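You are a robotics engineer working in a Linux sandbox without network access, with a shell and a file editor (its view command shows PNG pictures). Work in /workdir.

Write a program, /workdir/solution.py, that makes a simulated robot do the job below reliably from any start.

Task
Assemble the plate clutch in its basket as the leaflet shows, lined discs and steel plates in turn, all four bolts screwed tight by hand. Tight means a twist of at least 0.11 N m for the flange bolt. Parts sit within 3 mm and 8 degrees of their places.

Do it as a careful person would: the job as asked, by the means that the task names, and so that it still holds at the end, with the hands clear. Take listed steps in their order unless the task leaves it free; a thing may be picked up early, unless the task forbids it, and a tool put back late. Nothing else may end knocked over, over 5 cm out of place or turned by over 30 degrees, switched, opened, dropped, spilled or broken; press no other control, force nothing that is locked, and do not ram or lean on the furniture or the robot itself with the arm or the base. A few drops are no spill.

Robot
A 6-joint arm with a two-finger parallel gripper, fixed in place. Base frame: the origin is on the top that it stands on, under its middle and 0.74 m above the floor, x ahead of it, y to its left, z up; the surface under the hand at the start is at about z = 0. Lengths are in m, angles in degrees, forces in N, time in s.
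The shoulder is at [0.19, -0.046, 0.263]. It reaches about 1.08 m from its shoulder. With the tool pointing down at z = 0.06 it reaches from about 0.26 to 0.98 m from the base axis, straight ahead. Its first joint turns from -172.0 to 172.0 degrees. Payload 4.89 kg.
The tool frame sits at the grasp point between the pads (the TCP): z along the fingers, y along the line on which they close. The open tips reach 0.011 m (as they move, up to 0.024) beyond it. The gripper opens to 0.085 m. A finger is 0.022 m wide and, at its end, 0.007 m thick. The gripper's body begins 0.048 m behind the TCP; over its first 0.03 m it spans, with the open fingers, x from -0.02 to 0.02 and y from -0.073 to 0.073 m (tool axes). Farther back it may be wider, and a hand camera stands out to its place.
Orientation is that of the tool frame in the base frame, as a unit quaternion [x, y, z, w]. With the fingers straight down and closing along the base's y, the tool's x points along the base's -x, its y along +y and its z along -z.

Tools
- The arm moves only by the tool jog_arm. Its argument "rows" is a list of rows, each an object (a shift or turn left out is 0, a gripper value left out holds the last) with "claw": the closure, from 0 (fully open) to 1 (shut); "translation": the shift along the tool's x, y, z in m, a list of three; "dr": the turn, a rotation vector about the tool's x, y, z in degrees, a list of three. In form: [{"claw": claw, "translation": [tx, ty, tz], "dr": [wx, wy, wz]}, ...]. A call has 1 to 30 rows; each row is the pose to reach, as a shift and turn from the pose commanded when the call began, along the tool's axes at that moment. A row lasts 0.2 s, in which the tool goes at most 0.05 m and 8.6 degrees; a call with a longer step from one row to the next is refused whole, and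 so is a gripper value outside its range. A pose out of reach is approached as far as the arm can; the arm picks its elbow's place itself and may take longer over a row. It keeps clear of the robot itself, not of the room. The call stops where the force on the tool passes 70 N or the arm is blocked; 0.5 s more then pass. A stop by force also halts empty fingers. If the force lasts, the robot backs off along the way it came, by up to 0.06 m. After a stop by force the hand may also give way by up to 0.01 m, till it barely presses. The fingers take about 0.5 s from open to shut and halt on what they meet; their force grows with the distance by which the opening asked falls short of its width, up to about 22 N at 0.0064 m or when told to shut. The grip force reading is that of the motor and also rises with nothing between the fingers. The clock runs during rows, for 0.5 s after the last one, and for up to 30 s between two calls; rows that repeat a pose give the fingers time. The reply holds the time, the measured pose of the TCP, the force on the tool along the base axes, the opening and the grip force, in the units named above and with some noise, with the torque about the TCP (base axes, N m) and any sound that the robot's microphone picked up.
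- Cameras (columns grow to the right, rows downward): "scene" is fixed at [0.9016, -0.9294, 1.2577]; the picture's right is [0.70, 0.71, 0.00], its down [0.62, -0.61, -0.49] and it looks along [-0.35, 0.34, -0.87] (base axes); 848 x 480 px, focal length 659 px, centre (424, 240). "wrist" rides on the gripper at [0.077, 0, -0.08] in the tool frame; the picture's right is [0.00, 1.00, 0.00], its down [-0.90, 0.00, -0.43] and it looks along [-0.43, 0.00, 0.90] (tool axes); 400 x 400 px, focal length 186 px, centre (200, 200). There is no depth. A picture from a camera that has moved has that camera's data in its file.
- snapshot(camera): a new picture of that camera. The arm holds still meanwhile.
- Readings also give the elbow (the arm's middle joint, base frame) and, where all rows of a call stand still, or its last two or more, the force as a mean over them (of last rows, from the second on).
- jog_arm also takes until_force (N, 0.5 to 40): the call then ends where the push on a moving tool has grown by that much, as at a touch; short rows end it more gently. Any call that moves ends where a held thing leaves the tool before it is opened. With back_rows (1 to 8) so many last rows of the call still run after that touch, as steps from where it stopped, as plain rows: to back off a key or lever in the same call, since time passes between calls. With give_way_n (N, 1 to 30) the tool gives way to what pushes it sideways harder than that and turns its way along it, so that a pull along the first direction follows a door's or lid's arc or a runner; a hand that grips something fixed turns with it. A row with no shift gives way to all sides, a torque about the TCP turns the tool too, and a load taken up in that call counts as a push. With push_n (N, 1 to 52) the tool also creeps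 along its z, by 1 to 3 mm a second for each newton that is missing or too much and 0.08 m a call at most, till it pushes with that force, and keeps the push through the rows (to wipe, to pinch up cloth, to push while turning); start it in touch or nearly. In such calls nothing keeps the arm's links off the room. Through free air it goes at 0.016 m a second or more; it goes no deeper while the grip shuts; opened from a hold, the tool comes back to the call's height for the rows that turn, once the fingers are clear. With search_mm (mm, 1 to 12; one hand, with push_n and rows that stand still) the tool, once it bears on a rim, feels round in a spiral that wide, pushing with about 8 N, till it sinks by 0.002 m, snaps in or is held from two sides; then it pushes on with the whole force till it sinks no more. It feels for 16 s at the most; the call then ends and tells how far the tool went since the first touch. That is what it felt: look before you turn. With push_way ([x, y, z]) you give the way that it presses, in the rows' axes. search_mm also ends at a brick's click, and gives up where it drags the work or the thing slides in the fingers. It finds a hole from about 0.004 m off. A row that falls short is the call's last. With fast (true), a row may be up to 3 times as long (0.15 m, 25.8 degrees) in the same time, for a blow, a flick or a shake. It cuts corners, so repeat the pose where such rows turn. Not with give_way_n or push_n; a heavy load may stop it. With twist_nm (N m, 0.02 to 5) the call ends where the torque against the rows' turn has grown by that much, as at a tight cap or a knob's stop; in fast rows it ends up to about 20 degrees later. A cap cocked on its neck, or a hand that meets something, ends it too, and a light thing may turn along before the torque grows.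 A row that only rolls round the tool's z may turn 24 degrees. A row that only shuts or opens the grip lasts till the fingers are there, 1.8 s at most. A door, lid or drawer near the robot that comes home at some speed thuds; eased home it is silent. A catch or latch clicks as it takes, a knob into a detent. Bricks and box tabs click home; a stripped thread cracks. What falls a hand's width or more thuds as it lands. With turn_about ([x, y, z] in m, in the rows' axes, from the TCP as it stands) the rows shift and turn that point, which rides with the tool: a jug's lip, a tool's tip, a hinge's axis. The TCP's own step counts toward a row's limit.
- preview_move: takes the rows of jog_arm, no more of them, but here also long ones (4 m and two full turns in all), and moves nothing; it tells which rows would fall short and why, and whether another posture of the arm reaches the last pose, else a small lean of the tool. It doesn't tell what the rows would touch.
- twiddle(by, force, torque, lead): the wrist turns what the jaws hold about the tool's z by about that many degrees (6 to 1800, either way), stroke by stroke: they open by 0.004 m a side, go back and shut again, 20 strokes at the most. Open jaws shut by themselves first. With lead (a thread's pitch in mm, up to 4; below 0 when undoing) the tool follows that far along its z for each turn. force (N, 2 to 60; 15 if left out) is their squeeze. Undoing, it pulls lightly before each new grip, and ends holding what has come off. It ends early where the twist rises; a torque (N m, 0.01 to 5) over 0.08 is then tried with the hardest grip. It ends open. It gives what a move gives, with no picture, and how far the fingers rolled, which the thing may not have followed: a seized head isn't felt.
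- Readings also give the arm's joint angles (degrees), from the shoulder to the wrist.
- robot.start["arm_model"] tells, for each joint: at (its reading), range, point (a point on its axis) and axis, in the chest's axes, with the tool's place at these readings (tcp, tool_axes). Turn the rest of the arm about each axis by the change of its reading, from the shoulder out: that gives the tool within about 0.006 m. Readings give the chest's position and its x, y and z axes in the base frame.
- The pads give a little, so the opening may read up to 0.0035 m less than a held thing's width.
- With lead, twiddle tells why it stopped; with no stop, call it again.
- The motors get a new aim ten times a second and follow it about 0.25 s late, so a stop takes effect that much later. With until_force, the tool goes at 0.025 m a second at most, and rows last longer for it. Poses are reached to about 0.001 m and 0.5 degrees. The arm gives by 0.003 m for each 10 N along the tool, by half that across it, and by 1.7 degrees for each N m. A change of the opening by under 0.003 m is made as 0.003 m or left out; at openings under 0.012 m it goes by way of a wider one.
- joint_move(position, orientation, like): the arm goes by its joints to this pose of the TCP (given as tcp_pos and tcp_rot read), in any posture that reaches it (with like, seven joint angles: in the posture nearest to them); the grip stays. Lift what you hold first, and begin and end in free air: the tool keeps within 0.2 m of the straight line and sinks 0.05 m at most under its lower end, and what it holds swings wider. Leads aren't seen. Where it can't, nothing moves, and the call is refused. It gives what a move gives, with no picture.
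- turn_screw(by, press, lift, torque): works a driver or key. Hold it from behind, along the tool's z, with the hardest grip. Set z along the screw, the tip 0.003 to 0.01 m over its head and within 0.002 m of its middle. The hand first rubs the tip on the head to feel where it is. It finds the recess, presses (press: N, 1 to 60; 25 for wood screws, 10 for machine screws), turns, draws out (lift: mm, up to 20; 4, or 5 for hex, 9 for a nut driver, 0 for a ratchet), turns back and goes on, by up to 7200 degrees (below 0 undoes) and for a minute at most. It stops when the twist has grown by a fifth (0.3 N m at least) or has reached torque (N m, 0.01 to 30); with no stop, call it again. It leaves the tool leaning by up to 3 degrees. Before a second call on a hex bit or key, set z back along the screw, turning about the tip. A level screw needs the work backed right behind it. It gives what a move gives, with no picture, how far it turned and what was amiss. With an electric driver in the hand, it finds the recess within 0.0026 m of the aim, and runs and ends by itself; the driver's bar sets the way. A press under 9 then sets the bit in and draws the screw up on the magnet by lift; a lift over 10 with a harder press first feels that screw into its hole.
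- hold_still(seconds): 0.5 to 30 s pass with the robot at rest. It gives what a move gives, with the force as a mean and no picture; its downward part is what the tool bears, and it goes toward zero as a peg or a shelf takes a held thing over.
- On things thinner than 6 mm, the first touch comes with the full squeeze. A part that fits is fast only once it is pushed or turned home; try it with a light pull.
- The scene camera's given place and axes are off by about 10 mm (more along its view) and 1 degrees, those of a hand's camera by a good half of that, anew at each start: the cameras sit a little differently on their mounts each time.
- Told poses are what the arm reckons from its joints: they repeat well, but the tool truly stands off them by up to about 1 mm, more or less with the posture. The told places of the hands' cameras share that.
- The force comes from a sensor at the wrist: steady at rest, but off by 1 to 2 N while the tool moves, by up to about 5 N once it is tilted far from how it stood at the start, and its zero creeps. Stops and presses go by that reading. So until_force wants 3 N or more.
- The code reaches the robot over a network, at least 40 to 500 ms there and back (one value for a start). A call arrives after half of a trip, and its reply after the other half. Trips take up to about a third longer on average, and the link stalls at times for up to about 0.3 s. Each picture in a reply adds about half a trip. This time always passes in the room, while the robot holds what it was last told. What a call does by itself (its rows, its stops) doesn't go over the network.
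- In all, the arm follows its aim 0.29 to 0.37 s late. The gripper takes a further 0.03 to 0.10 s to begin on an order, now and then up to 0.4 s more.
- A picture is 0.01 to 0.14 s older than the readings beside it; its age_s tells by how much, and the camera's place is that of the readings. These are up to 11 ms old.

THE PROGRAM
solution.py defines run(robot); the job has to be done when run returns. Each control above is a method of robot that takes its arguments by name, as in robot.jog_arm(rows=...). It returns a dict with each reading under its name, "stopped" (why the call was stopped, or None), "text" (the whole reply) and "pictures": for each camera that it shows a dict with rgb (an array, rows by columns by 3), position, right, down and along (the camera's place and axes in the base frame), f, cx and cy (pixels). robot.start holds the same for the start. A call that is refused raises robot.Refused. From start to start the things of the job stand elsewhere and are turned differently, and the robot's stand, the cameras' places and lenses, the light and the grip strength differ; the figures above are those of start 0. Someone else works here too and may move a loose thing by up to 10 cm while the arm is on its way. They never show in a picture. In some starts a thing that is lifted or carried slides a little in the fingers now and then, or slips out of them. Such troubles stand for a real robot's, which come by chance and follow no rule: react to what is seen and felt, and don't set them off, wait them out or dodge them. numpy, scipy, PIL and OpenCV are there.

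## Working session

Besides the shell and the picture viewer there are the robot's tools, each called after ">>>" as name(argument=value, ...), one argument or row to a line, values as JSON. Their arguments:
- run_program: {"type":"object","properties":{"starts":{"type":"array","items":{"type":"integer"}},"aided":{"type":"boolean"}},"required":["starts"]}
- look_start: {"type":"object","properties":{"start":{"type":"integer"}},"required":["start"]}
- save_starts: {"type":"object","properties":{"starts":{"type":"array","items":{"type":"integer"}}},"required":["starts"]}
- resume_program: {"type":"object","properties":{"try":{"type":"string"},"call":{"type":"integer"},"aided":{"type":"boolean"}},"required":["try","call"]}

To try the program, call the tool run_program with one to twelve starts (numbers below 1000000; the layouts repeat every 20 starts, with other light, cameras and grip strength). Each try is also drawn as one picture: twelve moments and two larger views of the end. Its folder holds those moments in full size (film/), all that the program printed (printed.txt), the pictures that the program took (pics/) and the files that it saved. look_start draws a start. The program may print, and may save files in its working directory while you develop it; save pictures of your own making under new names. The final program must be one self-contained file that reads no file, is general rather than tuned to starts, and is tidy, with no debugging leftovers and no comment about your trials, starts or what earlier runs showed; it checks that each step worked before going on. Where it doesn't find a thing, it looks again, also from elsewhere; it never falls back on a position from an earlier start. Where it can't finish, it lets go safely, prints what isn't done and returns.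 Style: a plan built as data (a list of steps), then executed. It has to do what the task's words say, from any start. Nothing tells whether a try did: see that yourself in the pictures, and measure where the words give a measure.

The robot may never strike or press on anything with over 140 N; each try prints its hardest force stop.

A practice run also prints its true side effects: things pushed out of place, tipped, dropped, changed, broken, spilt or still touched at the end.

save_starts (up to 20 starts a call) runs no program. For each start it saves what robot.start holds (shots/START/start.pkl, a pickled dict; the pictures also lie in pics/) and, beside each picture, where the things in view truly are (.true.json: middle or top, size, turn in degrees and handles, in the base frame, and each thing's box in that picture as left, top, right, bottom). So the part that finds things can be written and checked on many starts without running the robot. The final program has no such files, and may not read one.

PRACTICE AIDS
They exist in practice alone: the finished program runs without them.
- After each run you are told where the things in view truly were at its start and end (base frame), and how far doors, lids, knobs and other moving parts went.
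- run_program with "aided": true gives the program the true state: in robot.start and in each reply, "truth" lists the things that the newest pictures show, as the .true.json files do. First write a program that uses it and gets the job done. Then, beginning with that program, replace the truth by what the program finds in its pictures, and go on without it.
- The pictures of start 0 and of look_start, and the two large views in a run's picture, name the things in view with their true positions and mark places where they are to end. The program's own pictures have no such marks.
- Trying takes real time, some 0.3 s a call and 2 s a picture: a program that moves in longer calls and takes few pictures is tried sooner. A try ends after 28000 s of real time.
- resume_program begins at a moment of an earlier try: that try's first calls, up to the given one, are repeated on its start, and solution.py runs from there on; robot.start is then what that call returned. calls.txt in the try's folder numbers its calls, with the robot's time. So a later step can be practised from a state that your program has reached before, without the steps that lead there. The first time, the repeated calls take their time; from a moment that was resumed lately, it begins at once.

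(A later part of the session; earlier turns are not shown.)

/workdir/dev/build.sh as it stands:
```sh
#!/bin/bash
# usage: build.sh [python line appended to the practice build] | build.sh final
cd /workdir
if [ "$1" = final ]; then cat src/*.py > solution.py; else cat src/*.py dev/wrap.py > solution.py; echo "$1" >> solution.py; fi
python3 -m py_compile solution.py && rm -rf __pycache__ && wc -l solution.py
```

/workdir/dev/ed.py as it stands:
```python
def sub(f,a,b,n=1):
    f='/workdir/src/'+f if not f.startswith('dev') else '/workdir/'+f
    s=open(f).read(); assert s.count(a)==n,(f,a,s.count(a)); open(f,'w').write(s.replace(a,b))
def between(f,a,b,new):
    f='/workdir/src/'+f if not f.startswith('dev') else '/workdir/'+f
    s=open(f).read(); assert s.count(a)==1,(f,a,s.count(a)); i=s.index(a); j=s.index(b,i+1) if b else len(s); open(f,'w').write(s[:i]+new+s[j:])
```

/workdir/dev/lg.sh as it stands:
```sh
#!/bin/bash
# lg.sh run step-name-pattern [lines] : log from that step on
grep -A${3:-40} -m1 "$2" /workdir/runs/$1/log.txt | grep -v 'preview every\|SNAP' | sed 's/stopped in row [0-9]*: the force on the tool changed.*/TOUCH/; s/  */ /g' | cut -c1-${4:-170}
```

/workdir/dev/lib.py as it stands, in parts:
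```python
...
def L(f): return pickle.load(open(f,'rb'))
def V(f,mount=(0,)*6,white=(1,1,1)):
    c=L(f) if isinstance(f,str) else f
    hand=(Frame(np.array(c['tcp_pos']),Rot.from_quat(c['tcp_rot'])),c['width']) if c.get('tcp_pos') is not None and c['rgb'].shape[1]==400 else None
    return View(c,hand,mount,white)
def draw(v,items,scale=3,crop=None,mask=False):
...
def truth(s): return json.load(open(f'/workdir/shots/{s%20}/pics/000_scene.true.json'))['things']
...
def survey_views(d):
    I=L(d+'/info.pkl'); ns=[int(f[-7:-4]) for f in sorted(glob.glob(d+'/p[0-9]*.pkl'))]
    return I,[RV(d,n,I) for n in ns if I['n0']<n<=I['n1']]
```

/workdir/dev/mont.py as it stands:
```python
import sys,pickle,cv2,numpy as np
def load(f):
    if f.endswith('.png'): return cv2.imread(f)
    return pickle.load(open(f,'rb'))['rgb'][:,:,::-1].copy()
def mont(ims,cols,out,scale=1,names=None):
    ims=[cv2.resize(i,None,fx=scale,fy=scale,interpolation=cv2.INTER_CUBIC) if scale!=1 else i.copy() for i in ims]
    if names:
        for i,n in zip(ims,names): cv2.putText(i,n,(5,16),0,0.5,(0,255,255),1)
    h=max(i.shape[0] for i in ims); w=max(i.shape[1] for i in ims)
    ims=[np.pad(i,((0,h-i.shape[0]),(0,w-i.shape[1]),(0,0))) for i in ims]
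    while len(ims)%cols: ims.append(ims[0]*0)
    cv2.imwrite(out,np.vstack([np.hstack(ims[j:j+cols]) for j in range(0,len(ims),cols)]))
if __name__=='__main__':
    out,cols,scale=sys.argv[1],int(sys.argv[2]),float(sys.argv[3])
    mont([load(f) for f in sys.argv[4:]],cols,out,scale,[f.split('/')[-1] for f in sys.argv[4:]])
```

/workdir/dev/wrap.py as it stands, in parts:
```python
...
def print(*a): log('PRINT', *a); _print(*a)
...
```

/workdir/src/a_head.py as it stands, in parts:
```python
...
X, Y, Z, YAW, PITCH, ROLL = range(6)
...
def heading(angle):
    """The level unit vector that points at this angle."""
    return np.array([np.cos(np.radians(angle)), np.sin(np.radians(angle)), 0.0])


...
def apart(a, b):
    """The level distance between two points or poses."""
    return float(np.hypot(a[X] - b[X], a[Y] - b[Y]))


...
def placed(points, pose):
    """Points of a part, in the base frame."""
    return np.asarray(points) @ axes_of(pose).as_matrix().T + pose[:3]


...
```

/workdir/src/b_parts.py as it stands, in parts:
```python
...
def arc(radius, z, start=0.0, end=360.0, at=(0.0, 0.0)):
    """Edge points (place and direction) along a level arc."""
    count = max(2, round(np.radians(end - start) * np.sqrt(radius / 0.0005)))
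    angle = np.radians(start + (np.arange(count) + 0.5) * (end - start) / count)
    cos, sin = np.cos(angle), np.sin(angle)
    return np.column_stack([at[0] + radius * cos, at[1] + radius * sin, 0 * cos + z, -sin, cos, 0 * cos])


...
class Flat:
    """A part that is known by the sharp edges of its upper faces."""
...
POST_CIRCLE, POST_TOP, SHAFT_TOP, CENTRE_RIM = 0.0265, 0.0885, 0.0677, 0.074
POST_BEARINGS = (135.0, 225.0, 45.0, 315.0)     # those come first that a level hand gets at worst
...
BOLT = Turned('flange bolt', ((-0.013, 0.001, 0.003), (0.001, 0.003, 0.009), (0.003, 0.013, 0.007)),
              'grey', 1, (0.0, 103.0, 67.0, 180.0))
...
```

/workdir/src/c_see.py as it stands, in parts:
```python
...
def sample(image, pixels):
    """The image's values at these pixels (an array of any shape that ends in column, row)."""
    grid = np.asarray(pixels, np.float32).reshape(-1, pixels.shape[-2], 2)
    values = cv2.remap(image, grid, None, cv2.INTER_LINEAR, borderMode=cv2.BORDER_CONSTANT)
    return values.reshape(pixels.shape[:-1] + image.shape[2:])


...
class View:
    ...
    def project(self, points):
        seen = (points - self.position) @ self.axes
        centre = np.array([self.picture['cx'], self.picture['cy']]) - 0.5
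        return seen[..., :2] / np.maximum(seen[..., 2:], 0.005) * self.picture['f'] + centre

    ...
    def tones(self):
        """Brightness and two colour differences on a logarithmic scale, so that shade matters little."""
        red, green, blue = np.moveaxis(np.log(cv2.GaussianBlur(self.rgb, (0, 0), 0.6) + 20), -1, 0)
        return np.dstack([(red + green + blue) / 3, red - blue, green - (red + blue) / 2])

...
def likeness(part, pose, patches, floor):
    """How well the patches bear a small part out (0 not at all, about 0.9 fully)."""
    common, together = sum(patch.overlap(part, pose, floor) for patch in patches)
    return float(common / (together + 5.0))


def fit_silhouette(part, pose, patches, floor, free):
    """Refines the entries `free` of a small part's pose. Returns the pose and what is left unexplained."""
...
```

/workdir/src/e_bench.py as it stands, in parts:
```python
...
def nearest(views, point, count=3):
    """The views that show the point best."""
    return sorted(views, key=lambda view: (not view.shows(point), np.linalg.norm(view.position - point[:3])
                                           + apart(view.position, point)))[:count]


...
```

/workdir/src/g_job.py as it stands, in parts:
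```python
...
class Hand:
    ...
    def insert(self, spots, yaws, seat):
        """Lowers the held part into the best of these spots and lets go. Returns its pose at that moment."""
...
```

```bash
cd /workdir; grep '^#' runs/029_start100/log.txt | sed 's/  */ /g' | cut -c1-190 | grep -v '^# centre\|^# insert '; dev/lg.sh 029_start100 'STEP flange bolt 1' 30 200
```

```text
#### STEP push piece 0
# take push piece [ 591.6 -274.1 29.5 0. 0. 0. ] awk 0.0 side 0 tilt 0 room 10.0
# confirm [ 591.6 -274.1 29.5 0. 0. 0. ] err [ 0.6 -0.1 -0.5] yaw 41.0 tilt 0
# small held [ 347.5 -365.7 121.9 -179.8 0. 0.1] err [ 0.5 0.3 -0.1] yaw -138.8 tilt 0
# inserted [ 347.5 -365.5 72.5 180. 0. 0. ]
# check True [([0.347, -0.365, 0.073], 0)] []
#### STEP spring cover 20
# take spring cover [507.5 -11.3 26.5 -1.9 0. 0. ] awk 0.0 side -2 tilt 0 room 10.0
# confirm [507.6 -10.6 26.5 -0.1 0. 0. ] err [ 0.6 -0.6 -0.5] yaw -0.1 tilt 0
# held [-0.6 -0.5 0.1 0.2 0.1 0.1] err [ 0.5 -0.9 -0.2] yaw -0.3 tilt 0
# inserted [ 347.3 -365.1 73.1 -0.2 0. 0. ]
# check True [([0.347, -0.365, 0.073], 0)] []
#### STEP spring 1 39
# take spring [ 328.8 -475.8 27. 0. 0. 0. ] awk 0.0 side 30 tilt 0 room 4.2
# confirm [ 329. -475.4 27. 0. 0. 0. ] err [ 1. -0.4 0. ] yaw -90.0 tilt 0
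# small held [ 329.1 -475.5 27. -150.3 -0. 0.1] err [1.1 0.5 0. ] yaw 121.7 tilt 0
# small held [ 328.5 -347.1 122.2 150. -0.1 0.1] err [ 0.5 -1.1 0.2] yaw 121.0 tilt 0
# inserted [ 328.6 -346.5 89.2 150. 0. 0. ]
# check True [([0.329, -0.345, 0.076], 0)] []
#### STEP spring 2 58
# take spring [ 375.9 -475.8 27. 0. 0. 0. ] awk 0.0 side -30 tilt 0 room 8.0
# confirm [ 376.6 -475.3 27. 0. 0. 0. ] err [ 0.6 -0.3 0. ] yaw -90.0 tilt 0
# small held [ 329.1 -383.4 122. -150.3 -0.2 -0. ] err [0.1 0.6 0. ] yaw 59.7 tilt 0
# inserted [ 328.6 -383.8 85.4 210. 0. 0. ]
# check True [([0.328, -0.384, 0.076], 0), ([0.329, -0.345, 0.076], 0)] []
#### STEP spring 3 77
# take spring [ 424.3 -475. 27. 0. 0. 0. ] awk 0.0 side 0 tilt 0 room 9.6
# confirm [ 424.8 -475.5 27. 0. 0. 0. ] err [ 0.8 -0.5 0. ] yaw -90.0 tilt 0
# small held [ 366.7 -346. 122. -150.3 -0.1 -0.2] err [0.7 0. 0. ] yaw 89.7 tilt 0
# inserted [ 366.3 -346.5 88.1 210. 0. 0. ]
# check True [([0.367, -0.347, 0.076], 0), ([0.328, -0.385, 0.076], 0), ([0.329, -0.346, 0.076], 0)] []
#### STEP spring 4 96
# take spring [ 262.4 -476. 27. 0. 0. 0. ] awk 0.0 side 0 tilt 0 room 10.0
# confirm [ 262.1 -474.4 27. 0. 0. 0. ] err [ 0.1 -0.4 0. ] yaw 6.0 tilt 0
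# small held [ 366.1 -383.7 121.6 150.3 0.3 -0.2] err [ 0.1 0.3 -0.4] yaw -172.7 tilt 0
# inserted [ 365.9 -383.9 89.6 150. 0. 0. ]
# check True [([0.367, -0.347, 0.076], 0), ([0.328, -0.385, 0.076], 0), ([0.329, -0.346, 0.076], 0), ([0.366, -0.384, 0.076], 0)] []
#### STEP flange bolt 1 114
# closely [ 466.6 -286.1 21.8]
# near [('flange bolt', array([ 461.1, -287.2, 21.1, 272.2, 102.8, 0. ]), 0.8, 'err [ 0.1 -0.2 -0.9] yaw 65.2 tilt 107')]
# take flange bolt [ 461.1 -287.2 21.1 272.2 102.8 0. ] awk 0.0 side -88 tilt 15 room 6.5
# confirm [ 460.8 -284.3 21.1 270.8 102.8 0. ] err [-0.2 2.7 -0.9] yaw 63.8 tilt 107
# abandon
# check False [] []
# survey
# things flange [397, -256, 26, 0, 0] 0.84 | flange [349, -256, 26, 0, 0] 0.83 | flange [301, -257, 26, 0, 0] 0.74 | flange [461, -287, 21, 273, 106] 0.71 | push p [417, 149, 10, 222, 62] 0.
# closely [ 461.3 -286.7 21.3]
# near [('flange bolt', array([ 461.6, -287.3, 20.9, 271.9, 103.1, 0. ]), 0.8, 'err [ 0.6 -0.3 -1.1] yaw 65.9 tilt 106')]
# take flange bolt [ 461.6 -287.3 20.9 271.9 103.1 0. ] awk 1.0 side -80 tilt 15 room 9.7
# confirm [ 461.1 -284.8 20.9 269.3 103.1 0. ] err [ 0.1 2.2 -1.1] yaw 63.3 tilt 106
# abandon
# check False [] []
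#### STEP flange bolt 1 114
# closely [ 466.6 -286.1 21.8]
116 t547 11 [ 389.5 -226.3 130.4] s0 l0 j126 F [0.5, 0.2, 0.2] Tz 0.03 w85.1 g0
119 t550 8 [ 389.4 -287.3 130.1] s1 l0 j120 F [0.5, 0.0, 0.2] Tz 0.03 w85.1 g0
# near [('flange bolt', array([ 461.1, -287.2, 21.1, 272.2, 102.8, 0. ]), 0.8, 'err [ 0.1 -0.2 -0.9] yaw 65.2 tilt 107')]
# take flange bolt [ 461.1 -287.2 21.1 272.2 102.8 0. ] awk 0.0 side -88 tilt 15 room 6.5
122 t552 1 [ 389.7 -287.4 164.6] s1 l0 j120 F [0.1, -0.2, -0.1] Tz 0.01 w85.1 g0
123 t557 21 [ 432.9 -299.8 164. ] s164 l0 j-39 F [0.3, 0.0, 0.1] Tz 0.0 w23.2 g0
124 t562 19 [ 461.6 -308.2 74.1] s-88 l15 j-150 F [0.2, -0.4, -0.6] Tz 0.03 w23.2 g0
# confirm [ 460.8 -284.3 21.1 270.8 102.8 0. ] err [-0.2 2.7 -0.9] yaw 63.8 tilt 107
126 t563 1 [ 461.6 -305.7 74.2] s-89 l15 j-148 F [0.6, -0.3, 0.1] Tz 0.03 w23.2 g0
127 t565 7 until=4.0 [ 461.5 -306. 39.8] s-89 l15 j-148 F [0.0, 0.1, 0.2] Tz 0.03 w23.2 g0
128 t567 2 [ 461.5 -305.9 39.7] s-89 l15 j-148 F [-0.2, 0.0, 0.1] Tz 0.02 w17.7 g17
129 t568 2 [ 461.5 -306. 39.7] s-89 l15 j-148 F [-0.1, 0.2, 0.2] Tz 0.03 w17.7 g16
# abandon
130 t570 2 [ 461.5 -306. 39.6] s-89 l15 j-148 F [0.0, 0.1, 0.0] Tz 0.03 w20.7 g0
PRINT flange bolt 1: the fingers do not hold the flange bolt
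131 t572 6 [ 461.3 -305.9 164.8] s-89 l15 j-148 F [0.1, -0.2, -0.8] Tz 0.01 w20.7 g0
132 t577 21 [ 347.1 -342.2 150.1] s109 l0 j4 F [0.5, -0.3, 0.2] Tz 0.01 w49.9 g0
133 t582 18 [ 270.4 -366.1 124.8] s0 l0 j101 F [0.3, -0.1, 0.3] Tz 0.01 w49.9 g0
# centre [ 347.1 -365.1 68. 0.2 0. 0. ] err [ 0.1 -0.1 0. ] yaw 0.2 tilt 0
# check False [] []
# survey
135 t583 1 [ 271.3 -366.4 164.8] s0 l0 j101 F [0.1, 0.1, 0.0] Tz 0.0 w49.9 g0
```

```bash
cd /workdir && cat > /tmp/x.py <<'EOF'
import sys; sys.path.insert(0,'/workdir/dev')
from lib import *
S=L('runs/026_start100/state10.pkl'); ims=[]
p=np.array([461.1, -287.2, 21.1, 272.2, 102.8, 0.])*[.001,.001,.001,1,1,1]
for n in (117,120,125):
    v=V(f'runs/029_start100/p{n:03d}.pkl',S['mount'],S['white']); ims.append(draw(v,[(BOLT,p)],5,400,True))
cv2.imwrite('v/a.png',np.hstack(ims))
EOF
python3 /tmp/x.py
```

```text
(no output)
```

View /workdir/v/a.png

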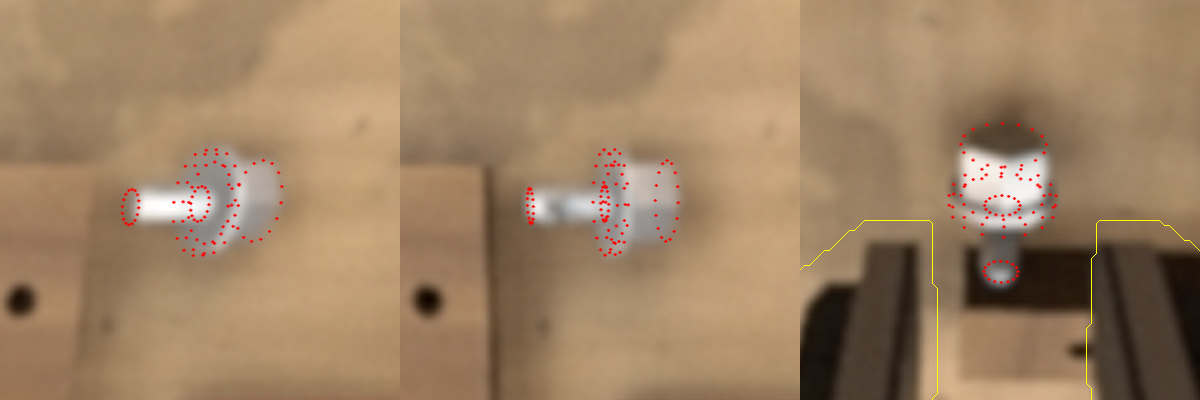

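```bash
cd /workdir && python3 - <<'EOF'
exec(open('dev/ed.py').read())
between('e_bench.py',"        pose = fit_silhouette(part, pose, [patch], floor, (X, Y) if thing.upright","    def try_small",'''        pose = fit_silhouette(part, pose, [patch], floor, (X, Y))[0]
        if likeness(part, pose, [patch], floor) < 0.5 or apart(pose, thing.pose) > (0.003 if thing.upright else 0.004):
            return None
        return pose if thing.upright else thing.pose       # the end of one that lies mirrors the board in this view

''')
EOF
ls runs/029_start100/state*; grep -n "^ *\(32[0-2]\) " runs/029_start100/calls.txt | cut -c1-150; head -3 runs/029_start100/calls.txt | cut -c1-200;  wc -l runs/029_start100/calls.txt; dev/build.sh "ATTEMPTS=2; RESUME='/workdir/runs/029_start100/state16.pkl'"
```

```text
runs/029_start100/state10.pkl
runs/029_start100/state11.pkl
runs/029_start100/state12.pkl
runs/029_start100/state13.pkl
runs/029_start100/state14.pkl
runs/029_start100/state15.pkl
runs/029_start100/state16.pkl
320:320 543.1 s snapshot
321:321 543.5 s preview_move
322:322 546.6 s jog_arm
1 1.2 s jog_arm
2 4.5 s jog_arm
3 6.4 s jog_arm
379 runs/029_start100/calls.txt
1794 solution.py
```

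>>> resume_program(
  try="029_start100",
  call=320,
  aided=true,
)

```text
start 100: the program ran to its end; ended at 840 s after 135 calls; force stops 0; side effects: none; picture: runs/030_start100/film.png
truly, at the start (base frame, m): centre washer middle [0.547, -0.33, 0.021], turned 90.0 degrees; splined centre middle [0.517, -0.435, 0.032], turned 90.0 degrees; lined disc middle [0.337, -0.576, 0.026], turned 90.0 degrees; toothed steel plate middle [0.337, -0.154, 0.025], turned 90.0 degrees; lined disc middle [0.337, -0.72, 0.026], turned 90.0 degrees; toothed steel plate middle [0.337, -0.01, 0.025], turned 90.0 degrees; lined disc middle [0.507, -0.576, 0.026], turned 90.0 degrees; toothed steel plate middle [0.507, -0.154, 0.025], turned 90.0 degrees; lined disc middle [0.507, -0.72, 0.026], turned 90.0 degrees; push piece middle [0.591, -0.274, 0.03], turned -41.0 degrees; spring cover middle [0.507, -0.01, 0.027], turned 90.0 degrees; blue spring middle [0.424, -0.475, 0.027], turned 90.0 degrees; blue spring middle [0.376, -0.475, 0.027], turned 90.0 degrees; blue spring middle [0.328, -0.475, 0.027], turned 90.0 degrees; blue spring middle [0.262, -0.474, 0.027], turned -6.0 degrees; flange bolt middle [0.466, -0.286, 0.022], turned -96.0 degrees
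truly, at the end (base frame, m): splined centre middle [0.347, -0.365, 0.068], turned 86.0 degrees; lined disc middle [0.347, -0.365, 0.067], turned 90.0 degrees; push piece middle [0.347, -0.365, 0.073], turned -40.0 degrees; spring cover middle [0.347, -0.365, 0.073], turned 87.0 degrees; blue spring middle [0.367, -0.347, 0.076], turned 120.0 degrees; blue spring middle [0.328, -0.383, 0.076], turned 150.0 degrees; blue spring middle [0.328, -0.345, 0.075], turned 25.0 degrees; blue spring middle [0.364, -0.385, 0.076], turned -41.0 degrees; flange bolt middle [0.327, -0.383, 0.094], turned -66.0 degrees; flange bolt middle [0.396, -0.255, 0.026], turned 90.0 degrees; flange bolt middle [0.329, -0.345, 0.088], turned 29.0 degrees; flange bolt middle [0.408, -0.185, 0.025], turned 90.0 degrees; basket on its holder middle [0.347, -0.365, 0.046], turned 90.0 degrees; plate clutch board middle [0.422, -0.365, 0.014], turned 90.0 degrees; plate clutch leaflet middle [0.112, -0.443, 0.133], turned 88.0 degrees
flange bolt 1: the part slipped out of the fingers
flange bolt 2: the flange bolt did not go in
flange bolt 2: the flange bolt did not go in
LEFT ['flange bolt 2'] time 840.1
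```

```bash
cd /workdir; dev/lg.sh 030_start100 'STEP flange bolt 1' 200 175 | sed 's/# things.*/#things/'
```

```text
#### STEP flange bolt 1 0
# closely [ 466.6 -286.1 21.8]
2 t547 11 [ 389. -226.7 130.7] s0 l0 j125 F [0.5, 0.2, 0.3] Tz 0.02 w85.1 g0
5 t550 8 [ 390.2 -286. 129.8] s1 l0 j121 F [0.9, -0.1, 0.2] Tz 0.02 w85.1 g0
# near [('flange bolt', array([ 461. , -287.1, 21.1, 272.5, 103.9, 0. ]), 0.81, 'err [ 0. -0.1 -0.9] yaw 65.5 tilt 107')]
# take flange bolt [ 461. -287.1 21.1 272.5 103.9 0. ] awk 0.0 side -88 tilt 15 room 6.8
8 t552 1 [ 389.9 -286.6 165. ] s1 l0 j121 F [0.1, -0.5, -0.3] Tz 0.0 w85.1 g0
9 t557 21 [ 433.4 -300.2 164.4] s164 l0 j-39 F [0.4, 0.0, 0.0] Tz 0.01 w23.2 g0
10 t562 19 [ 461.8 -308.9 74.3] s-88 l15 j-150 F [0.2, -0.4, -0.4] Tz 0.03 w23.2 g0
# confirm [ 461. -287.1 21.1 272.5 103.9 0. ] err [ 0. -0.1 -0.9] yaw 65.5 tilt 107
12 t563 1 [ 461.8 -308.9 74.3] s-87 l15 j-150 F [0.2, -0.1, -0.3] Tz 0.03 w23.2 g0
13 t565 7 until=4.0 [ 462.2 -309.1 39.1] s-87 l15 j-150 F [0.1, 0.2, 0.1] Tz 0.03 w23.2 g0
14 t567 2 [ 462.2 -309.1 39. ] s-87 l15 j-150 F [0.1, 0.2, 0.2] Tz 0.03 w14.5 g0
15 t568 2 [ 462.2 -309.2 40. ] s-87 l15 j-150 F [0.5, -0.5, 2.6] Tz 0.01 w13.6 g19
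16 t570 6 [ 461.6 -308.1 164.5] s-87 l15 j-150 F [0.3, 0.0, -0.6] Tz 0.0 w13.1 g18
# insert flange bolt [-16.4 0. 24. 180. 88.8 180. ]
18 t578 30 [ 340.5 -405.2 165.1] s120 l64 j-3 F [1.4, -0.3, -1.0] Tz 0.13 w13.1 g19
19 t580 7 [ 340.4 -405.3 139. ] s120 l89 j-0 F [1.9, -0.4, -1.6] Tz 0.23 w13.1 g19
# small held [ 328.5 -384.9 122. -59.7 -0.2 -0.1] err [0.5 0.1 1. ] yaw -18.7 tilt 2
21 t582 1 [ 341. -404.4 138.8] s120 l89 j-0 F [2.0, -0.5, -1.4] Tz 0.23 w13.1 g19
22 t584 4 until=3.0 [ 340.8 -404.7 121. ] s120 l89 j-0 F [1.7, -0.1, -1.1] Tz 0.22 w13.1 g18
23 t585 9 until=3.5 [ 340.3 -404.5 117.3] s120 l89 j-0 F [1.3, -0.5, -1.3] Tz 0.19 w13.1 g18 TOUCH
24 t594 5 push_=6.0 searc=3 [ 342.7 -411.1 109.5] s120 l89 j-0 F [1.7, -0.4, -0.9] Tz 0.2 w0.0 g21 the tool went since the first touch: [0.0024, -0.0062, -0.0025] stopped in r
PRINT flange bolt 1: the part slipped out of the fingers
25 t596 3 [ 342.7 -411.1 165. ] s120 l89 j-0 F [1.6, -0.7, -1.6] Tz 0.15 w0.0 g21
26 t602 30 [ 270. -365.9 125.3] s0 l0 j101 F [0.3, -0.2, 0.1] Tz 0.02 w50.4 g0
27 t604 2 [ 270. -365.9 125.3] s0 l0 j101 F [0.3, 0.0, 0.1] Tz 0.01 w50.4 g0
# centre [ 347.1 -364.6 68. -2.5 0. 0. ] err [0.1 0.4 0. ] yaw 0.5 tilt 0
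# check False [([0.327, -0.383, 0.094], 0)] []
# survey
29 t605 1 [ 270.7 -365.4 164.7] s0 l0 j101 F [0.0, -0.5, -0.4] Tz 0.0 w50.4 g0
30 t608 9 [ 302.4 -665. 191.2] s0 l0 j99 F [0.2, -0.3, 0.2] Tz 0.0 w85.1 g0
32 t611 7 [ 300.8 -466.2 189.6] s0 l0 j102 F [0.6, -0.6, 0.2] Tz 0.02 w85.1 g0
34 t613 7 [ 299.9 -265.5 190.6] s0 l0 j110 F [-0.1, -0.4, -0.3] Tz 0.01 w85.1 g0
36 t616 7 [315.2 -70.8 190.3] s0 l0 j134 F [0.4, -0.6, 0.1] Tz 0.0 w85.1 g0
38 t618 6 [468.8 -64.5 189.7] s0 l0 j152 F [0.1, 0.0, 0.3] Tz 0.02 w85.1 g0
40 t621 7 [ 470.1 -264.9 190.3] s0 l0 j131 F [0.5, 0.0, 0.3] Tz 0.01 w85.1 g0
42 t624 7 [ 471.9 -464.1 190.2] s0 l0 j119 F [0.7, 0.1, 0.2] Tz 0.0 w85.1 g0
44 t626 7 [ 473.4 -664.3 189. ] s1 l0 j111 F [0.6, -0.1, 0.0] Tz 0.0 w85.1 g0
#things
# take flange bolt [ 349.3 -255.9 26. 0. 0. 0. ] awk 0.0 side 45 tilt 0 room 7.5
47 t638 15 [ 349.7 -256.6 88.4] s45 l0 j74 F [0.3, -0.7, 0.3] Tz 0.01 w23.2 g0
# confirm [ 348.1 -255.7 26. 0. 0. 0. ] err [ 0.1 -0.7 0. ] yaw -90.0 tilt 0
49 t640 1 [ 348.1 -255.9 88.8] s45 l0 j73 F [0.9, -0.7, -0.1] Tz 0.0 w23.2 g0
50 t642 7 until=4.0 [ 348.5 -256.3 55.8] s45 l0 j73 F [0.4, -0.3, 0.1] Tz 0.02 w23.2 g0
51 t644 2 [ 348.1 -256.1 55.7] s45 l0 j73 F [0.1, 0.3, 0.4] Tz 0.03 w14.5 g1
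52 t645 2 [ 348.1 -256.1 55.7] s45 l0 j73 F [0.3, 0.3, 0.2] Tz 0.02 w14.5 g25
53 t647 5 [ 348. -255.7 165.1] s45 l0 j73 F [0.6, -0.5, -0.5] Tz -0.01 w14.5 g24
# insert flange bolt [ 0.2 -0. 29.7 180. 0.2 180. ]
55 t650 10 [ 329.1 -345.3 152.1] s0 l0 j110 F [0.3, -0.1, 0.2] Tz 0.02 w14.5 g25
# small held [ 329.5 -345.2 122.4 -180. 0.2 -0.1] err [-0.5 -0.2 -0.6] yaw 133.0 tilt 1
57 t652 4 until=3.0 [ 328.8 -345.2 134.2] s0 l0 j110 F [0.5, -0.2, 0.4] Tz 0.02 w14.5 g24
58 t655 9 until=3.5 [ 328.4 -345. 124. ] s0 l0 j110 F [-0.1, 0.0, 0.4] Tz 0.02 w14.5 g24 TOUCH
59 t657 2 [ 328.4 -345. 123.9] s0 l0 j110 F [0.4, -0.3, 0.2] Tz 0.03 w20.7 g0
60 t658 1 [ 328.8 -345. 145.4] s0 l0 j110 F [0.4, 0.0, -0.1] Tz 0.01 w20.7 g0
# inserted [ 329.2 -345.1 94.3 180. 0. 0. ]
61 t660 5 [ 328.8 -345.3 138.8] s0 l0 j109 F [0.5, -0.5, 0.4] Tz 0.02 w23.9 g0
62 t662 8 until=4.0 [ 329.8 -345.1 124.4] s0 l1 j110 F [0.3, -0.2, 0.5] Tz 0.02 w23.9 g0
63 t667 15 [ 329.8 -345.3 124.2] s-85 l1 j-165 F [-0.4, -0.4, 0.3] Tz 0.0 w14.5 g25
64 t672 14 push_=2 twist=0.1 [ 329.6 -344.5 123.4] s-55 l0 j165 F [0.5, -0.4, 0.3] Tz 0.02 w13.1 g24
65 t677 17 [ 329.2 -345.4 122.2] s-85 l0 j-165 F [0.4, 0.3, 0.3] Tz 0.03 w14.7 g25
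66 t682 14 push_=2 twist=0.1 [ 329.3 -345.5 121.2] s-55 l0 j165 F [1.1, -0.4, 3.1] Tz 0.03 w14.7 g25
67 t687 17 [ 329.2 -345.5 120.9] s-85 l1 j-165 F [0.0, -0.1, 0.4] Tz 0.02 w13.1 g26
68 t691 14 push_=2 twist=0.1 [ 329.6 -345.3 119.8] s-55 l0 j165 F [0.1, -0.7, 0.5] Tz 0.02 w13.1 g24
69 t696 17 [ 328.6 -344.7 120. ] s-85 l0 j-165 F [1.6, -0.2, 0.5] Tz 0.01 w14.7 g25
70 t701 14 push_=2 twist=0.1 [ 328.3 -344.6 118.9] s-55 l0 j165 F [0.6, -0.1, 3.2] Tz 0.04 w14.7 g25
71 t706 17 [ 329. -345.1 118.8] s-85 l0 j-165 F [-1.3, 0.8, 2.4] Tz 0.01 w13.1 g25
72 t710 14 push_=2 twist=0.1 [ 329.6 -345.6 117.9] s-55 l0 j165 F [0.7, 0.2, 3.0] Tz 0.03 w13.1 g25
73 t716 17 [ 329. -345.1 117.5] s-85 l0 j-165 F [1.2, 0.1, 2.1] Tz 0.02 w14.7 g24
74 t720 14 push_=2 twist=0.1 [ 329.2 -345.1 117.1] s-55 l0 j165 F [0.5, -1.0, 0.0] Tz 0.03 w14.7 g25
75 t725 17 [ 329.1 -345.1 117.4] s-85 l0 j-165 F [-0.2, 0.1, 0.9] Tz 0.03 w13.1 g25
76 t728 14 push_=2 twist=0.1 [ 328.9 -344.9 117. ] s148 l0 j-38 F [0.2, -1.1, 0.0] Tz -0.08 w12.9 g24 stopped in row 6: the torque grew by the amount asked; the commanded p
77 t731 6 [ 328.9 -344.7 117.4] s-149 l0 j-101 F [0.3, -0.7, -0.2] Tz -0.01 w13.1 g25
78 t735 15 [ 329.2 -344.6 117.2] s121 l0 j-11 F [0.3, -0.7, 0.0] Tz 0.13 w14.7 g24
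79 t736 1 [ 329.3 -344.6 117.2] s116 l0 j-6 F [0.4, -0.4, 0.1] Tz 0.1 w14.7 g25
80 t737 1 [ 329.3 -344.6 117.1] s111 l1 j-1 F [0.7, -0.6, 0.7] Tz 0.06 w14.7 g25
81 t738 1 [ 329.3 -344.6 117.1] s106 l0 j4 F [0.6, -0.2, 0.5] Tz 0.02 w14.5 g25
82 t739 1 [ 329.2 -344.6 117.1] s101 l0 j9 F [0.5, -0.2, 0.4] Tz -0.01 w14.0 g24
83 t740 1 [ 329.1 -344.7 117.1] s96 l0 j14 F [0.2, -0.7, 0.1] Tz -0.04 w13.1 g25
84 t741 1 [ 329.3 -344.6 117.1] s91 l0 j19 F [0.6, 0.3, 0.1] Tz 0.11 w12.9 g25
85 t742 1 [ 329.3 -344.6 117.1] s87 l0 j24 F [0.3, -0.5, 0.1] Tz 0.29 w13.6 g25
86 t744 1 [ 329.4 -344.5 117.1] s81 l0 j29 F [0.2, -0.1, 0.1] Tz 0.24 w14.0 g25
87 t745 1 [ 329.4 -344.6 117.1] s76 l0 j34 F [0.0, -0.2, 0.4] Tz 0.23 w14.5 g24
88 t746 1 [ 329.4 -344.5 117.1] s72 l0 j39 F [0.0, -0.5, 0.1] Tz 0.2 w14.7 g25
89 t747 1 [ 329.4 -344.5 117. ] s66 l0 j44 F [0.5, -0.4, 0.2] Tz 0.15 w14.7 g24
90 t748 1 [ 329.6 -344.5 117.1] s61 l0 j49 F [0.2, -0.2, 0.0] Tz 0.13 w14.7 g24
91 t750 2 [ 329.6 -344.5 117.1] s61 l0 j49 F [0.3, -0.1, 0.3] Tz 0.01 w20.7 g0
92 t751 1 [ 329.6 -344.5 117.1] s61 l0 j49 F [0.2, -0.4, 0.0] Tz 0.0 w20.7 g0
93 t752 1 [ 329.6 -344.5 117.1] s61 l0 j49 F [0.1, -0.4, 0.2] Tz 0.01 w20.7 g0
94 t753 1 [ 329.6 -344.5 117.1] s61 l0 j49 F [0.0, -0.4, 0.0] Tz 0.01 w20.7 g0
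# tight True
95 t754 2 [ 329.6 -344.5 117.1] s61 l0 j49 F [0.1, -0.3, 0.2] Tz 0.02 w20.7 g0
96 t756 2 [ 329.4 -344.3 144.6] s61 l0 j49 F [-0.1, -0.4, -0.3] Tz -0.01 w20.7 g0
97 t759 12 [ 270.9 -366.5 124.8] s1 l0 j100 F [0.7, -0.4, 0.4] Tz 0.02 w49.7 g0
# centre [ 347.1 -364.8 68. -3.2 0. 0. ] err [0.1 0.2 0. ] yaw 0.8 tilt 0
# check True [([0.327, -0.383, 0.094], 0), ([0.329, -0.345, 0.088], 0)] []
#### STEP flange bolt 2 98
# take flange bolt [ 300.7 -256.6 26. 0. 0. 0. ] awk 0.0 side 0 tilt 0 room 7.3
100 t761 1 [ 271.3 -366. 164.8] s1 l0 j100 F [0.5, -0.2, 0.0] Tz 0.0 w49.7 g0
101 t763 8 [ 300.5 -256.3 89.5] s-0 l0 j111 F [0.7, -0.6, 0.5] Tz 0.03 w22.8 g0
# confirm [ 299.9 -255.1 26. 0. 0. 0. ] err [-0.1 -0.1 0. ] yaw -90.0 tilt 0
103 t765 1 [ 300.1 -255.1 89.5] s0 l0 j110 F [0.6, -0.1, 0.5] Tz 0.03 w22.8 g0
104 t767 7 until=4.0 [ 300.3 -255.4 55. ] s0 l0 j110 F [0.6, -0.8, -0.1] Tz 0.02 w22.8 g0
105 t768 2 [ 300.3 -255.4 55. ] s0 l0 j110 F [0.5, -0.4, 0.0] Tz 0.02 w14.7 g2
106 t770 2 [ 300.3 -255.4 55. ] s0 l0 j110 F [0.4, -0.4, -0.1] Tz 0.03 w14.7 g21
107 t772 5 [ 300.2 -255.2 165.3] s0 l0 j110 F [0.5, -0.6, -0.5] Tz 0.01 w14.7 g21
# insert flange bolt [ -0.4 -0. 29. 180. -0. 180. ]
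109 t775 7 [ 328.6 -382.4 151.1] s0 l0 j108 F [0.5, -0.2, 0.4] Tz 0.03 w14.7 g20
# small held [ 328.2 -382.5 122.1 -179.7 -0. 0.1] err [0.2 0.5 0.1] yaw 90.3 tilt 0
111 t776 1 [ 327.1 -382.8 151. ] s-0 l0 j108 F [0.6, -0.3, 0.1] Tz 0.03 w14.7 g21
112 t778 4 until=3.0 [ 327.4 -383.5 149.4] s-0 l0 j108 F [0.6, -0.2, 1.2] Tz 0.02 w14.7 g20 TOUCH
113 t795 5 push_=6.0 searc=3 [ 327.9 -385.7 148.8] s-1 l0 j109 F [1.4, 0.9, 5.4] Tz 0.02 w14.7 g21 the tool went since the first touch: [0.0004, -0.0028, -0.0006]
PRINT flange bolt 2: the flange bolt did not go in
114 t796 1 [ 327.6 -385.6 162. ] s-0 l0 j108 F [0.6, -0.4, -0.5] Tz 0.01 w14.7 g21
# insert flange bolt [ -0.4 -0. 29. 180. -0. 180. ]
116 t798 5 [ 327.3 -383.1 149. ] s0 l0 j108 F [0.8, -0.7, 2.4] Tz 0.03 w14.7 g21
# small held [ 326.9 -383. 120. -179.5 -0.1 -0.1] err [-0.1 -0. 0. ] yaw 90.5 tilt 0
118 t800 1 [ 327.4 -382.4 149.1] s-0 l0 j108 F [-0.3, -1.2, 3.3] Tz 0.03 w14.7 g21
119 t801 4 until=3.0 [ 327.4 -382.4 149.1] s-0 l0 j108 F [0.6, -0.7, 1.5] Tz 0.03 w14.7 g21 TOUCH
120 t818 5 push_=6.0 searc=3 [ 324.8 -382.5 148.1] s-1 l1 j109 F [1.3, -2.1, 7.5] Tz 0.01 w14.7 g21 the tool went since the first touch: [-0.0026, 0.0, -0.0007]
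PRINT flange bolt 2: the flange bolt did not go in
121 t820 1 [ 324.4 -381.1 162. ] s-0 l0 j108 F [0.4, -0.1, -0.5] Tz -0.01 w14.7 g21
122 t821 1 [ 324.5 -381.2 162.2] s-0 l0 j108 F [0.3, 0.0, -0.5] Tz 0.0 w14.7 g21
# lay down
124 t824 10 [ 402.4 -182.1 72.5] s1 l0 j130 F [0.3, -0.2, 0.0] Tz 0.03 w14.7 g21
125 t825 1 [ 406.6 -185.3 72.6] s0 l0 j132 F [-0.1, 0.0, -0.4] Tz 0.02 w14.7 g21
126 t828 10 until=3.0 [ 406.9 -185.3 53.7] s0 l0 j132 F [0.3, -0.2, 0.2] Tz 0.03 w14.7 g21
127 t830 2 [ 406.9 -185.3 53.7] s0 l0 j132 F [0.1, -0.2, 0.5] Tz 0.03 w20.7 g0
128 t832 4 [ 407.1 -185.4 144.9] s0 l0 j132 F [0.1, -0.2, -0.4] Tz 0.01 w20.7 g0
# closely [ 406.3 -185.1 25.5]
130 t834 7 [ 329. -125.5 130.1] s0 l0 j128 F [0.5, -0.6, 0.5] Tz 0.04 w85.1 g0
133 t837 8 [ 329.5 -185.9 129.9] s0 l0 j121 F [0.2, -0.8, 0.8] Tz 0.04 w85.1 g0
# near [('flange bolt', array([ 408. , -185.3, 25. , 0. , 0. , 0. ]), 0.91, 'err [-0. -0.3 0. ] yaw -90.0 tilt 0')]
135 t840 7 [ 329.1 -185.9 299.7] s0 l0 j121 F [0.5, -0.5, -0.2] Tz 0.02 w85.1 g0
PRINT LEFT ['flange bolt 2'] time 840.1
```

```bash
cd /workdir && grep -h PRINT runs/02[3-6]_start*/log.txt | cut -c1-90 | sort | uniq -c | sort -rn | head -30; cat > /tmp/x.py <<'EOF'
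import sys; sys.path.insert(0,'/workdir/dev')
from lib import *
S=L('runs/029_start100/state16.pkl'); ims=[]
for f,yaw in (('029_start100/p114',0),('030_start100/p028',-2.5),('030_start100/p098',-3.2),('030_start100/p020',None)):
    v=V(f'runs/{f}.pkl',S['mount'],S['white']); c=S['centre'].copy()
    if yaw is not None:
        c[YAW]=yaw
        for a in POST_BEARINGS:
            p=placed(POST_CIRCLE*heading(a),c)
            print(f,a,[np.percentile(sample(v.tones[...,0],v.project(placed(arc(r,0.0205,at=(POST_CIRCLE*heading(a))[:2])[:,:3],c))),(15,50,85)).round(1).tolist() for r in (0.001,0.0037)])
    ims.append(draw(v,[(Flat('x',arc(0.0001,0.0175),360,0,0,0),c)],3,500))
cv2.imwrite('v/a.png',np.vstack([np.hstack(ims[:2]),np.hstack(ims[2:])]))
EOF
python3 /tmp/x.py
```

```text
     20 PRINT push piece: there is no room to lay the push piece down
     12 PRINT steel plate 3: the steel plate is not where it was seen
      9 PRINT push piece: the hand has no room to put the push piece in
      8 PRINT steel plate 3: no steel plate is to be seen
      6 PRINT steel plate 3: the fingers do not hold the steel plate
      6 PRINT steel plate 2: no steel plate is to be seen
      5 PRINT standing clear there is no room to lay the push piece down
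      5 PRINT lined disc 1: the lined disc is not to be seen on the fingers
      4 PRINT centre washer: no centre washer is within reach
      2 PRINT steel plate 3: the fingers met something on the way to the steel plate
      2 PRINT steel plate 1: the fingers do not hold the steel plate
      1 PRINT steel plate 3: the steel plate is not to be seen on the fingers
      1 PRINT steel plate 3: the part slipped out of the fingers
      1 PRINT push piece: the push piece is not where it was seen
      1 PRINT centre washer: the part slipped out of the fingers
      1 PRINT centre washer: the fingers do not hold the centre washer
      1 PRINT LEFT ['steel plate 3'] time 785.5
      1 PRINT LEFT ['steel plate 3'] time 639.3
      1 PRINT LEFT ['steel plate 3'] time 595.6
      1 PRINT LEFT ['steel plate 3'] time 484.2
      1 PRINT LEFT ['steel plate 3'] time 475.6
      1 PRINT LEFT ['steel plate 2'] time 598.1
      1 PRINT LEFT ['push piece'] time 417.4
      1 PRINT LEFT ['push piece'] time 402.3
      1 PRINT LEFT ['push piece'] time 388.6
      1 PRINT LEFT ['push piece'] time 356.2
      1 PRINT LEFT ['push piece'] time 296.4
      1 PRINT LEFT ['centre washer'] time 275.1
029_start100/p114 135.0 [[3.8, 4.0, 4.2], [5.2, 5.3, 5.3]]
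029_start100/p114 225.0 [[4.1, 4.4, 4.4], [5.0, 5.1, 5.1]]
029_start100/p114 45.0 [[3.6, 3.9, 4.1], [5.1, 5.3, 5.4]]
029_start100/p114 315.0 [[3.8, 4.2, 4.4], [5.1, 5.2, 5.2]]
030_start100/p028 135.0 [[3.7, 4.1, 4.2], [4.9, 5.1, 5.2]]
030_start100/p028 225.0 [[5.2, 5.2, 5.2], [5.1, 5.2, 5.2]]
030_start100/p028 45.0 [[3.6, 3.8, 4.0], [5.0, 5.1, 5.3]]
030_start100/p028 315.0 [[4.1, 4.3, 4.3], [5.0, 5.0, 5.1]]
030_start100/p098 135.0 [[5.4, 5.4, 5.4], [5.1, 5.4, 5.4]]
030_start100/p098 225.0 [[5.2, 5.2, 5.2], [5.1, 5.2, 5.2]]
030_start100/p098 45.0 [[3.6, 4.0, 4.1], [5.1, 5.2, 5.3]]
030_start100/p098 315.0 [[4.0, 4.2, 4.2], [5.0, 5.1, 5.2]]
```

View /workdir/v/a.png

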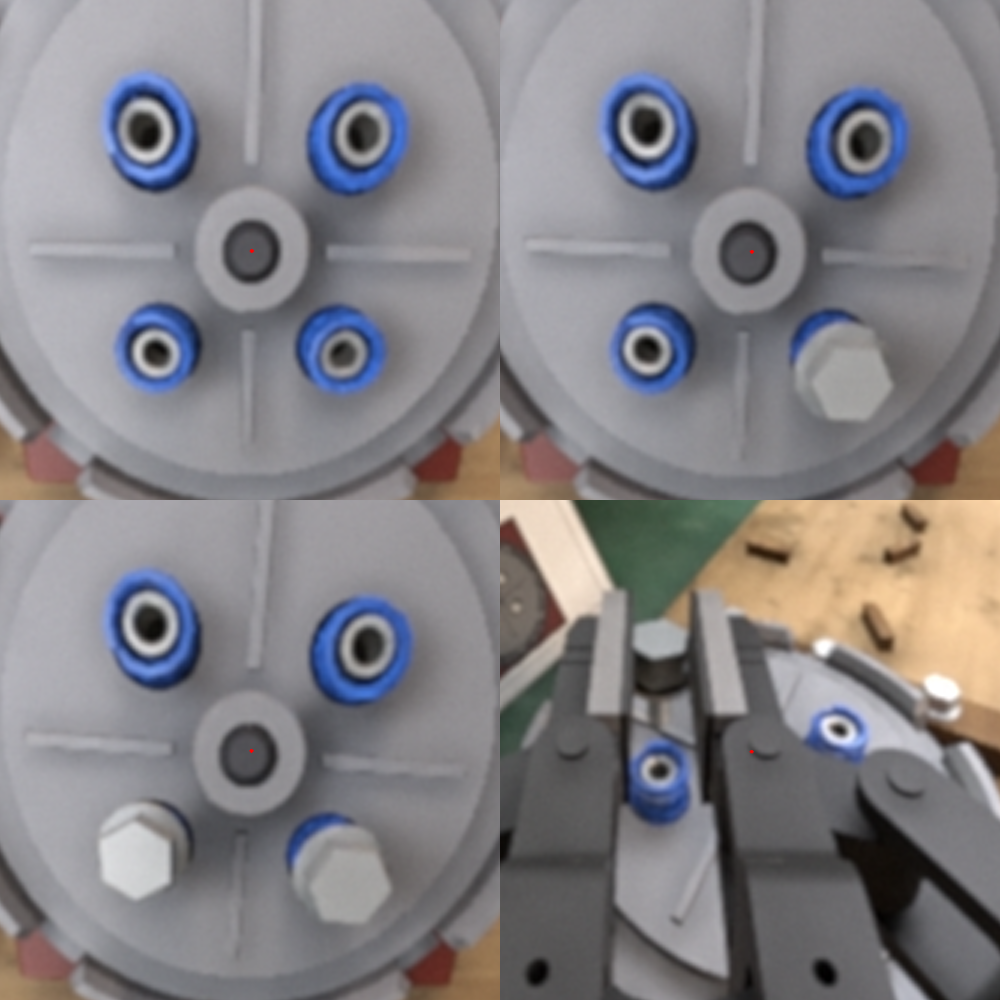

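```bash
cd /workdir && cat > /tmp/x.py <<'EOF'
import sys; sys.path.insert(0,'/workdir/dev')
from lib import *
for s in range(20):
    T=truth(s); b=[t for t in T if t['name'].startswith('basket')]
    c=np.array(b[0]['centre']) if b else np.zeros(3)
    print(s,' '.join(f"{t['name'][:2]}{((np.array(t['centre'])-c*[1,1,0])*1000).round().astype(int).tolist()}t{t.get('tilt')}".replace(' ','') for t in T if t['name'] in('flange bolt','push piece','blue spring') and (t.get('tilt') or t['name']=='flange bolt' and abs(t['centre'][2]-0.026)>0.0005)), sum(t['name']=='flange bolt' for t in T))
EOF
python3 /tmp/x.py
```

```text
0 fl[466,-286,22]t100 1
1 fl[399,-343,22]t106 1
2 fl[439,-307,22]t100 1
3 fl[403,-381,22]t100 1
4  1
5  1
6 fl[439,-395,22]t100 1
7  1
8 fl[458,-392,22]t100 1
9 fl[419,-391,22]t100 1
10 bl[566,-397,8]t90 1
11  1
12 fl[410,-398,22]t100 1
13 fl[452,-312,22]t100 1
14  1
15 fl[447,-284,22]t100 1
16 fl[495,-306,22]t106 1
17  1
18  1
19 fl[373,-396,22]t100 1
```

```bash
cd /workdir && cat > /tmp/x.py <<'EOF'
import sys; sys.path.insert(0,'/workdir/dev')
from lib import *
ims=[]
for d,loc in (('runs/021_start116',[-0.118,0.169,0.013]),('runs/021_start103',[-0.132,0.129,0.007]),('runs/021_start116',[0.068,0.517,0.01])):
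    I,vs=survey_views(d); p=np.array([*placed(loc,I['basket']),0,0,0])
    for v in nearest(vs,p,2): ims.append(draw(v,[(Flat('x',arc(0.02,0.0),360,0,0,0),p)],5,330))
cv2.imwrite('v/a.png',np.vstack([np.hstack(ims[0::2]),np.hstack(ims[1::2])]))
EOF
python3 /tmp/x.py
```

```text
(no output)
```

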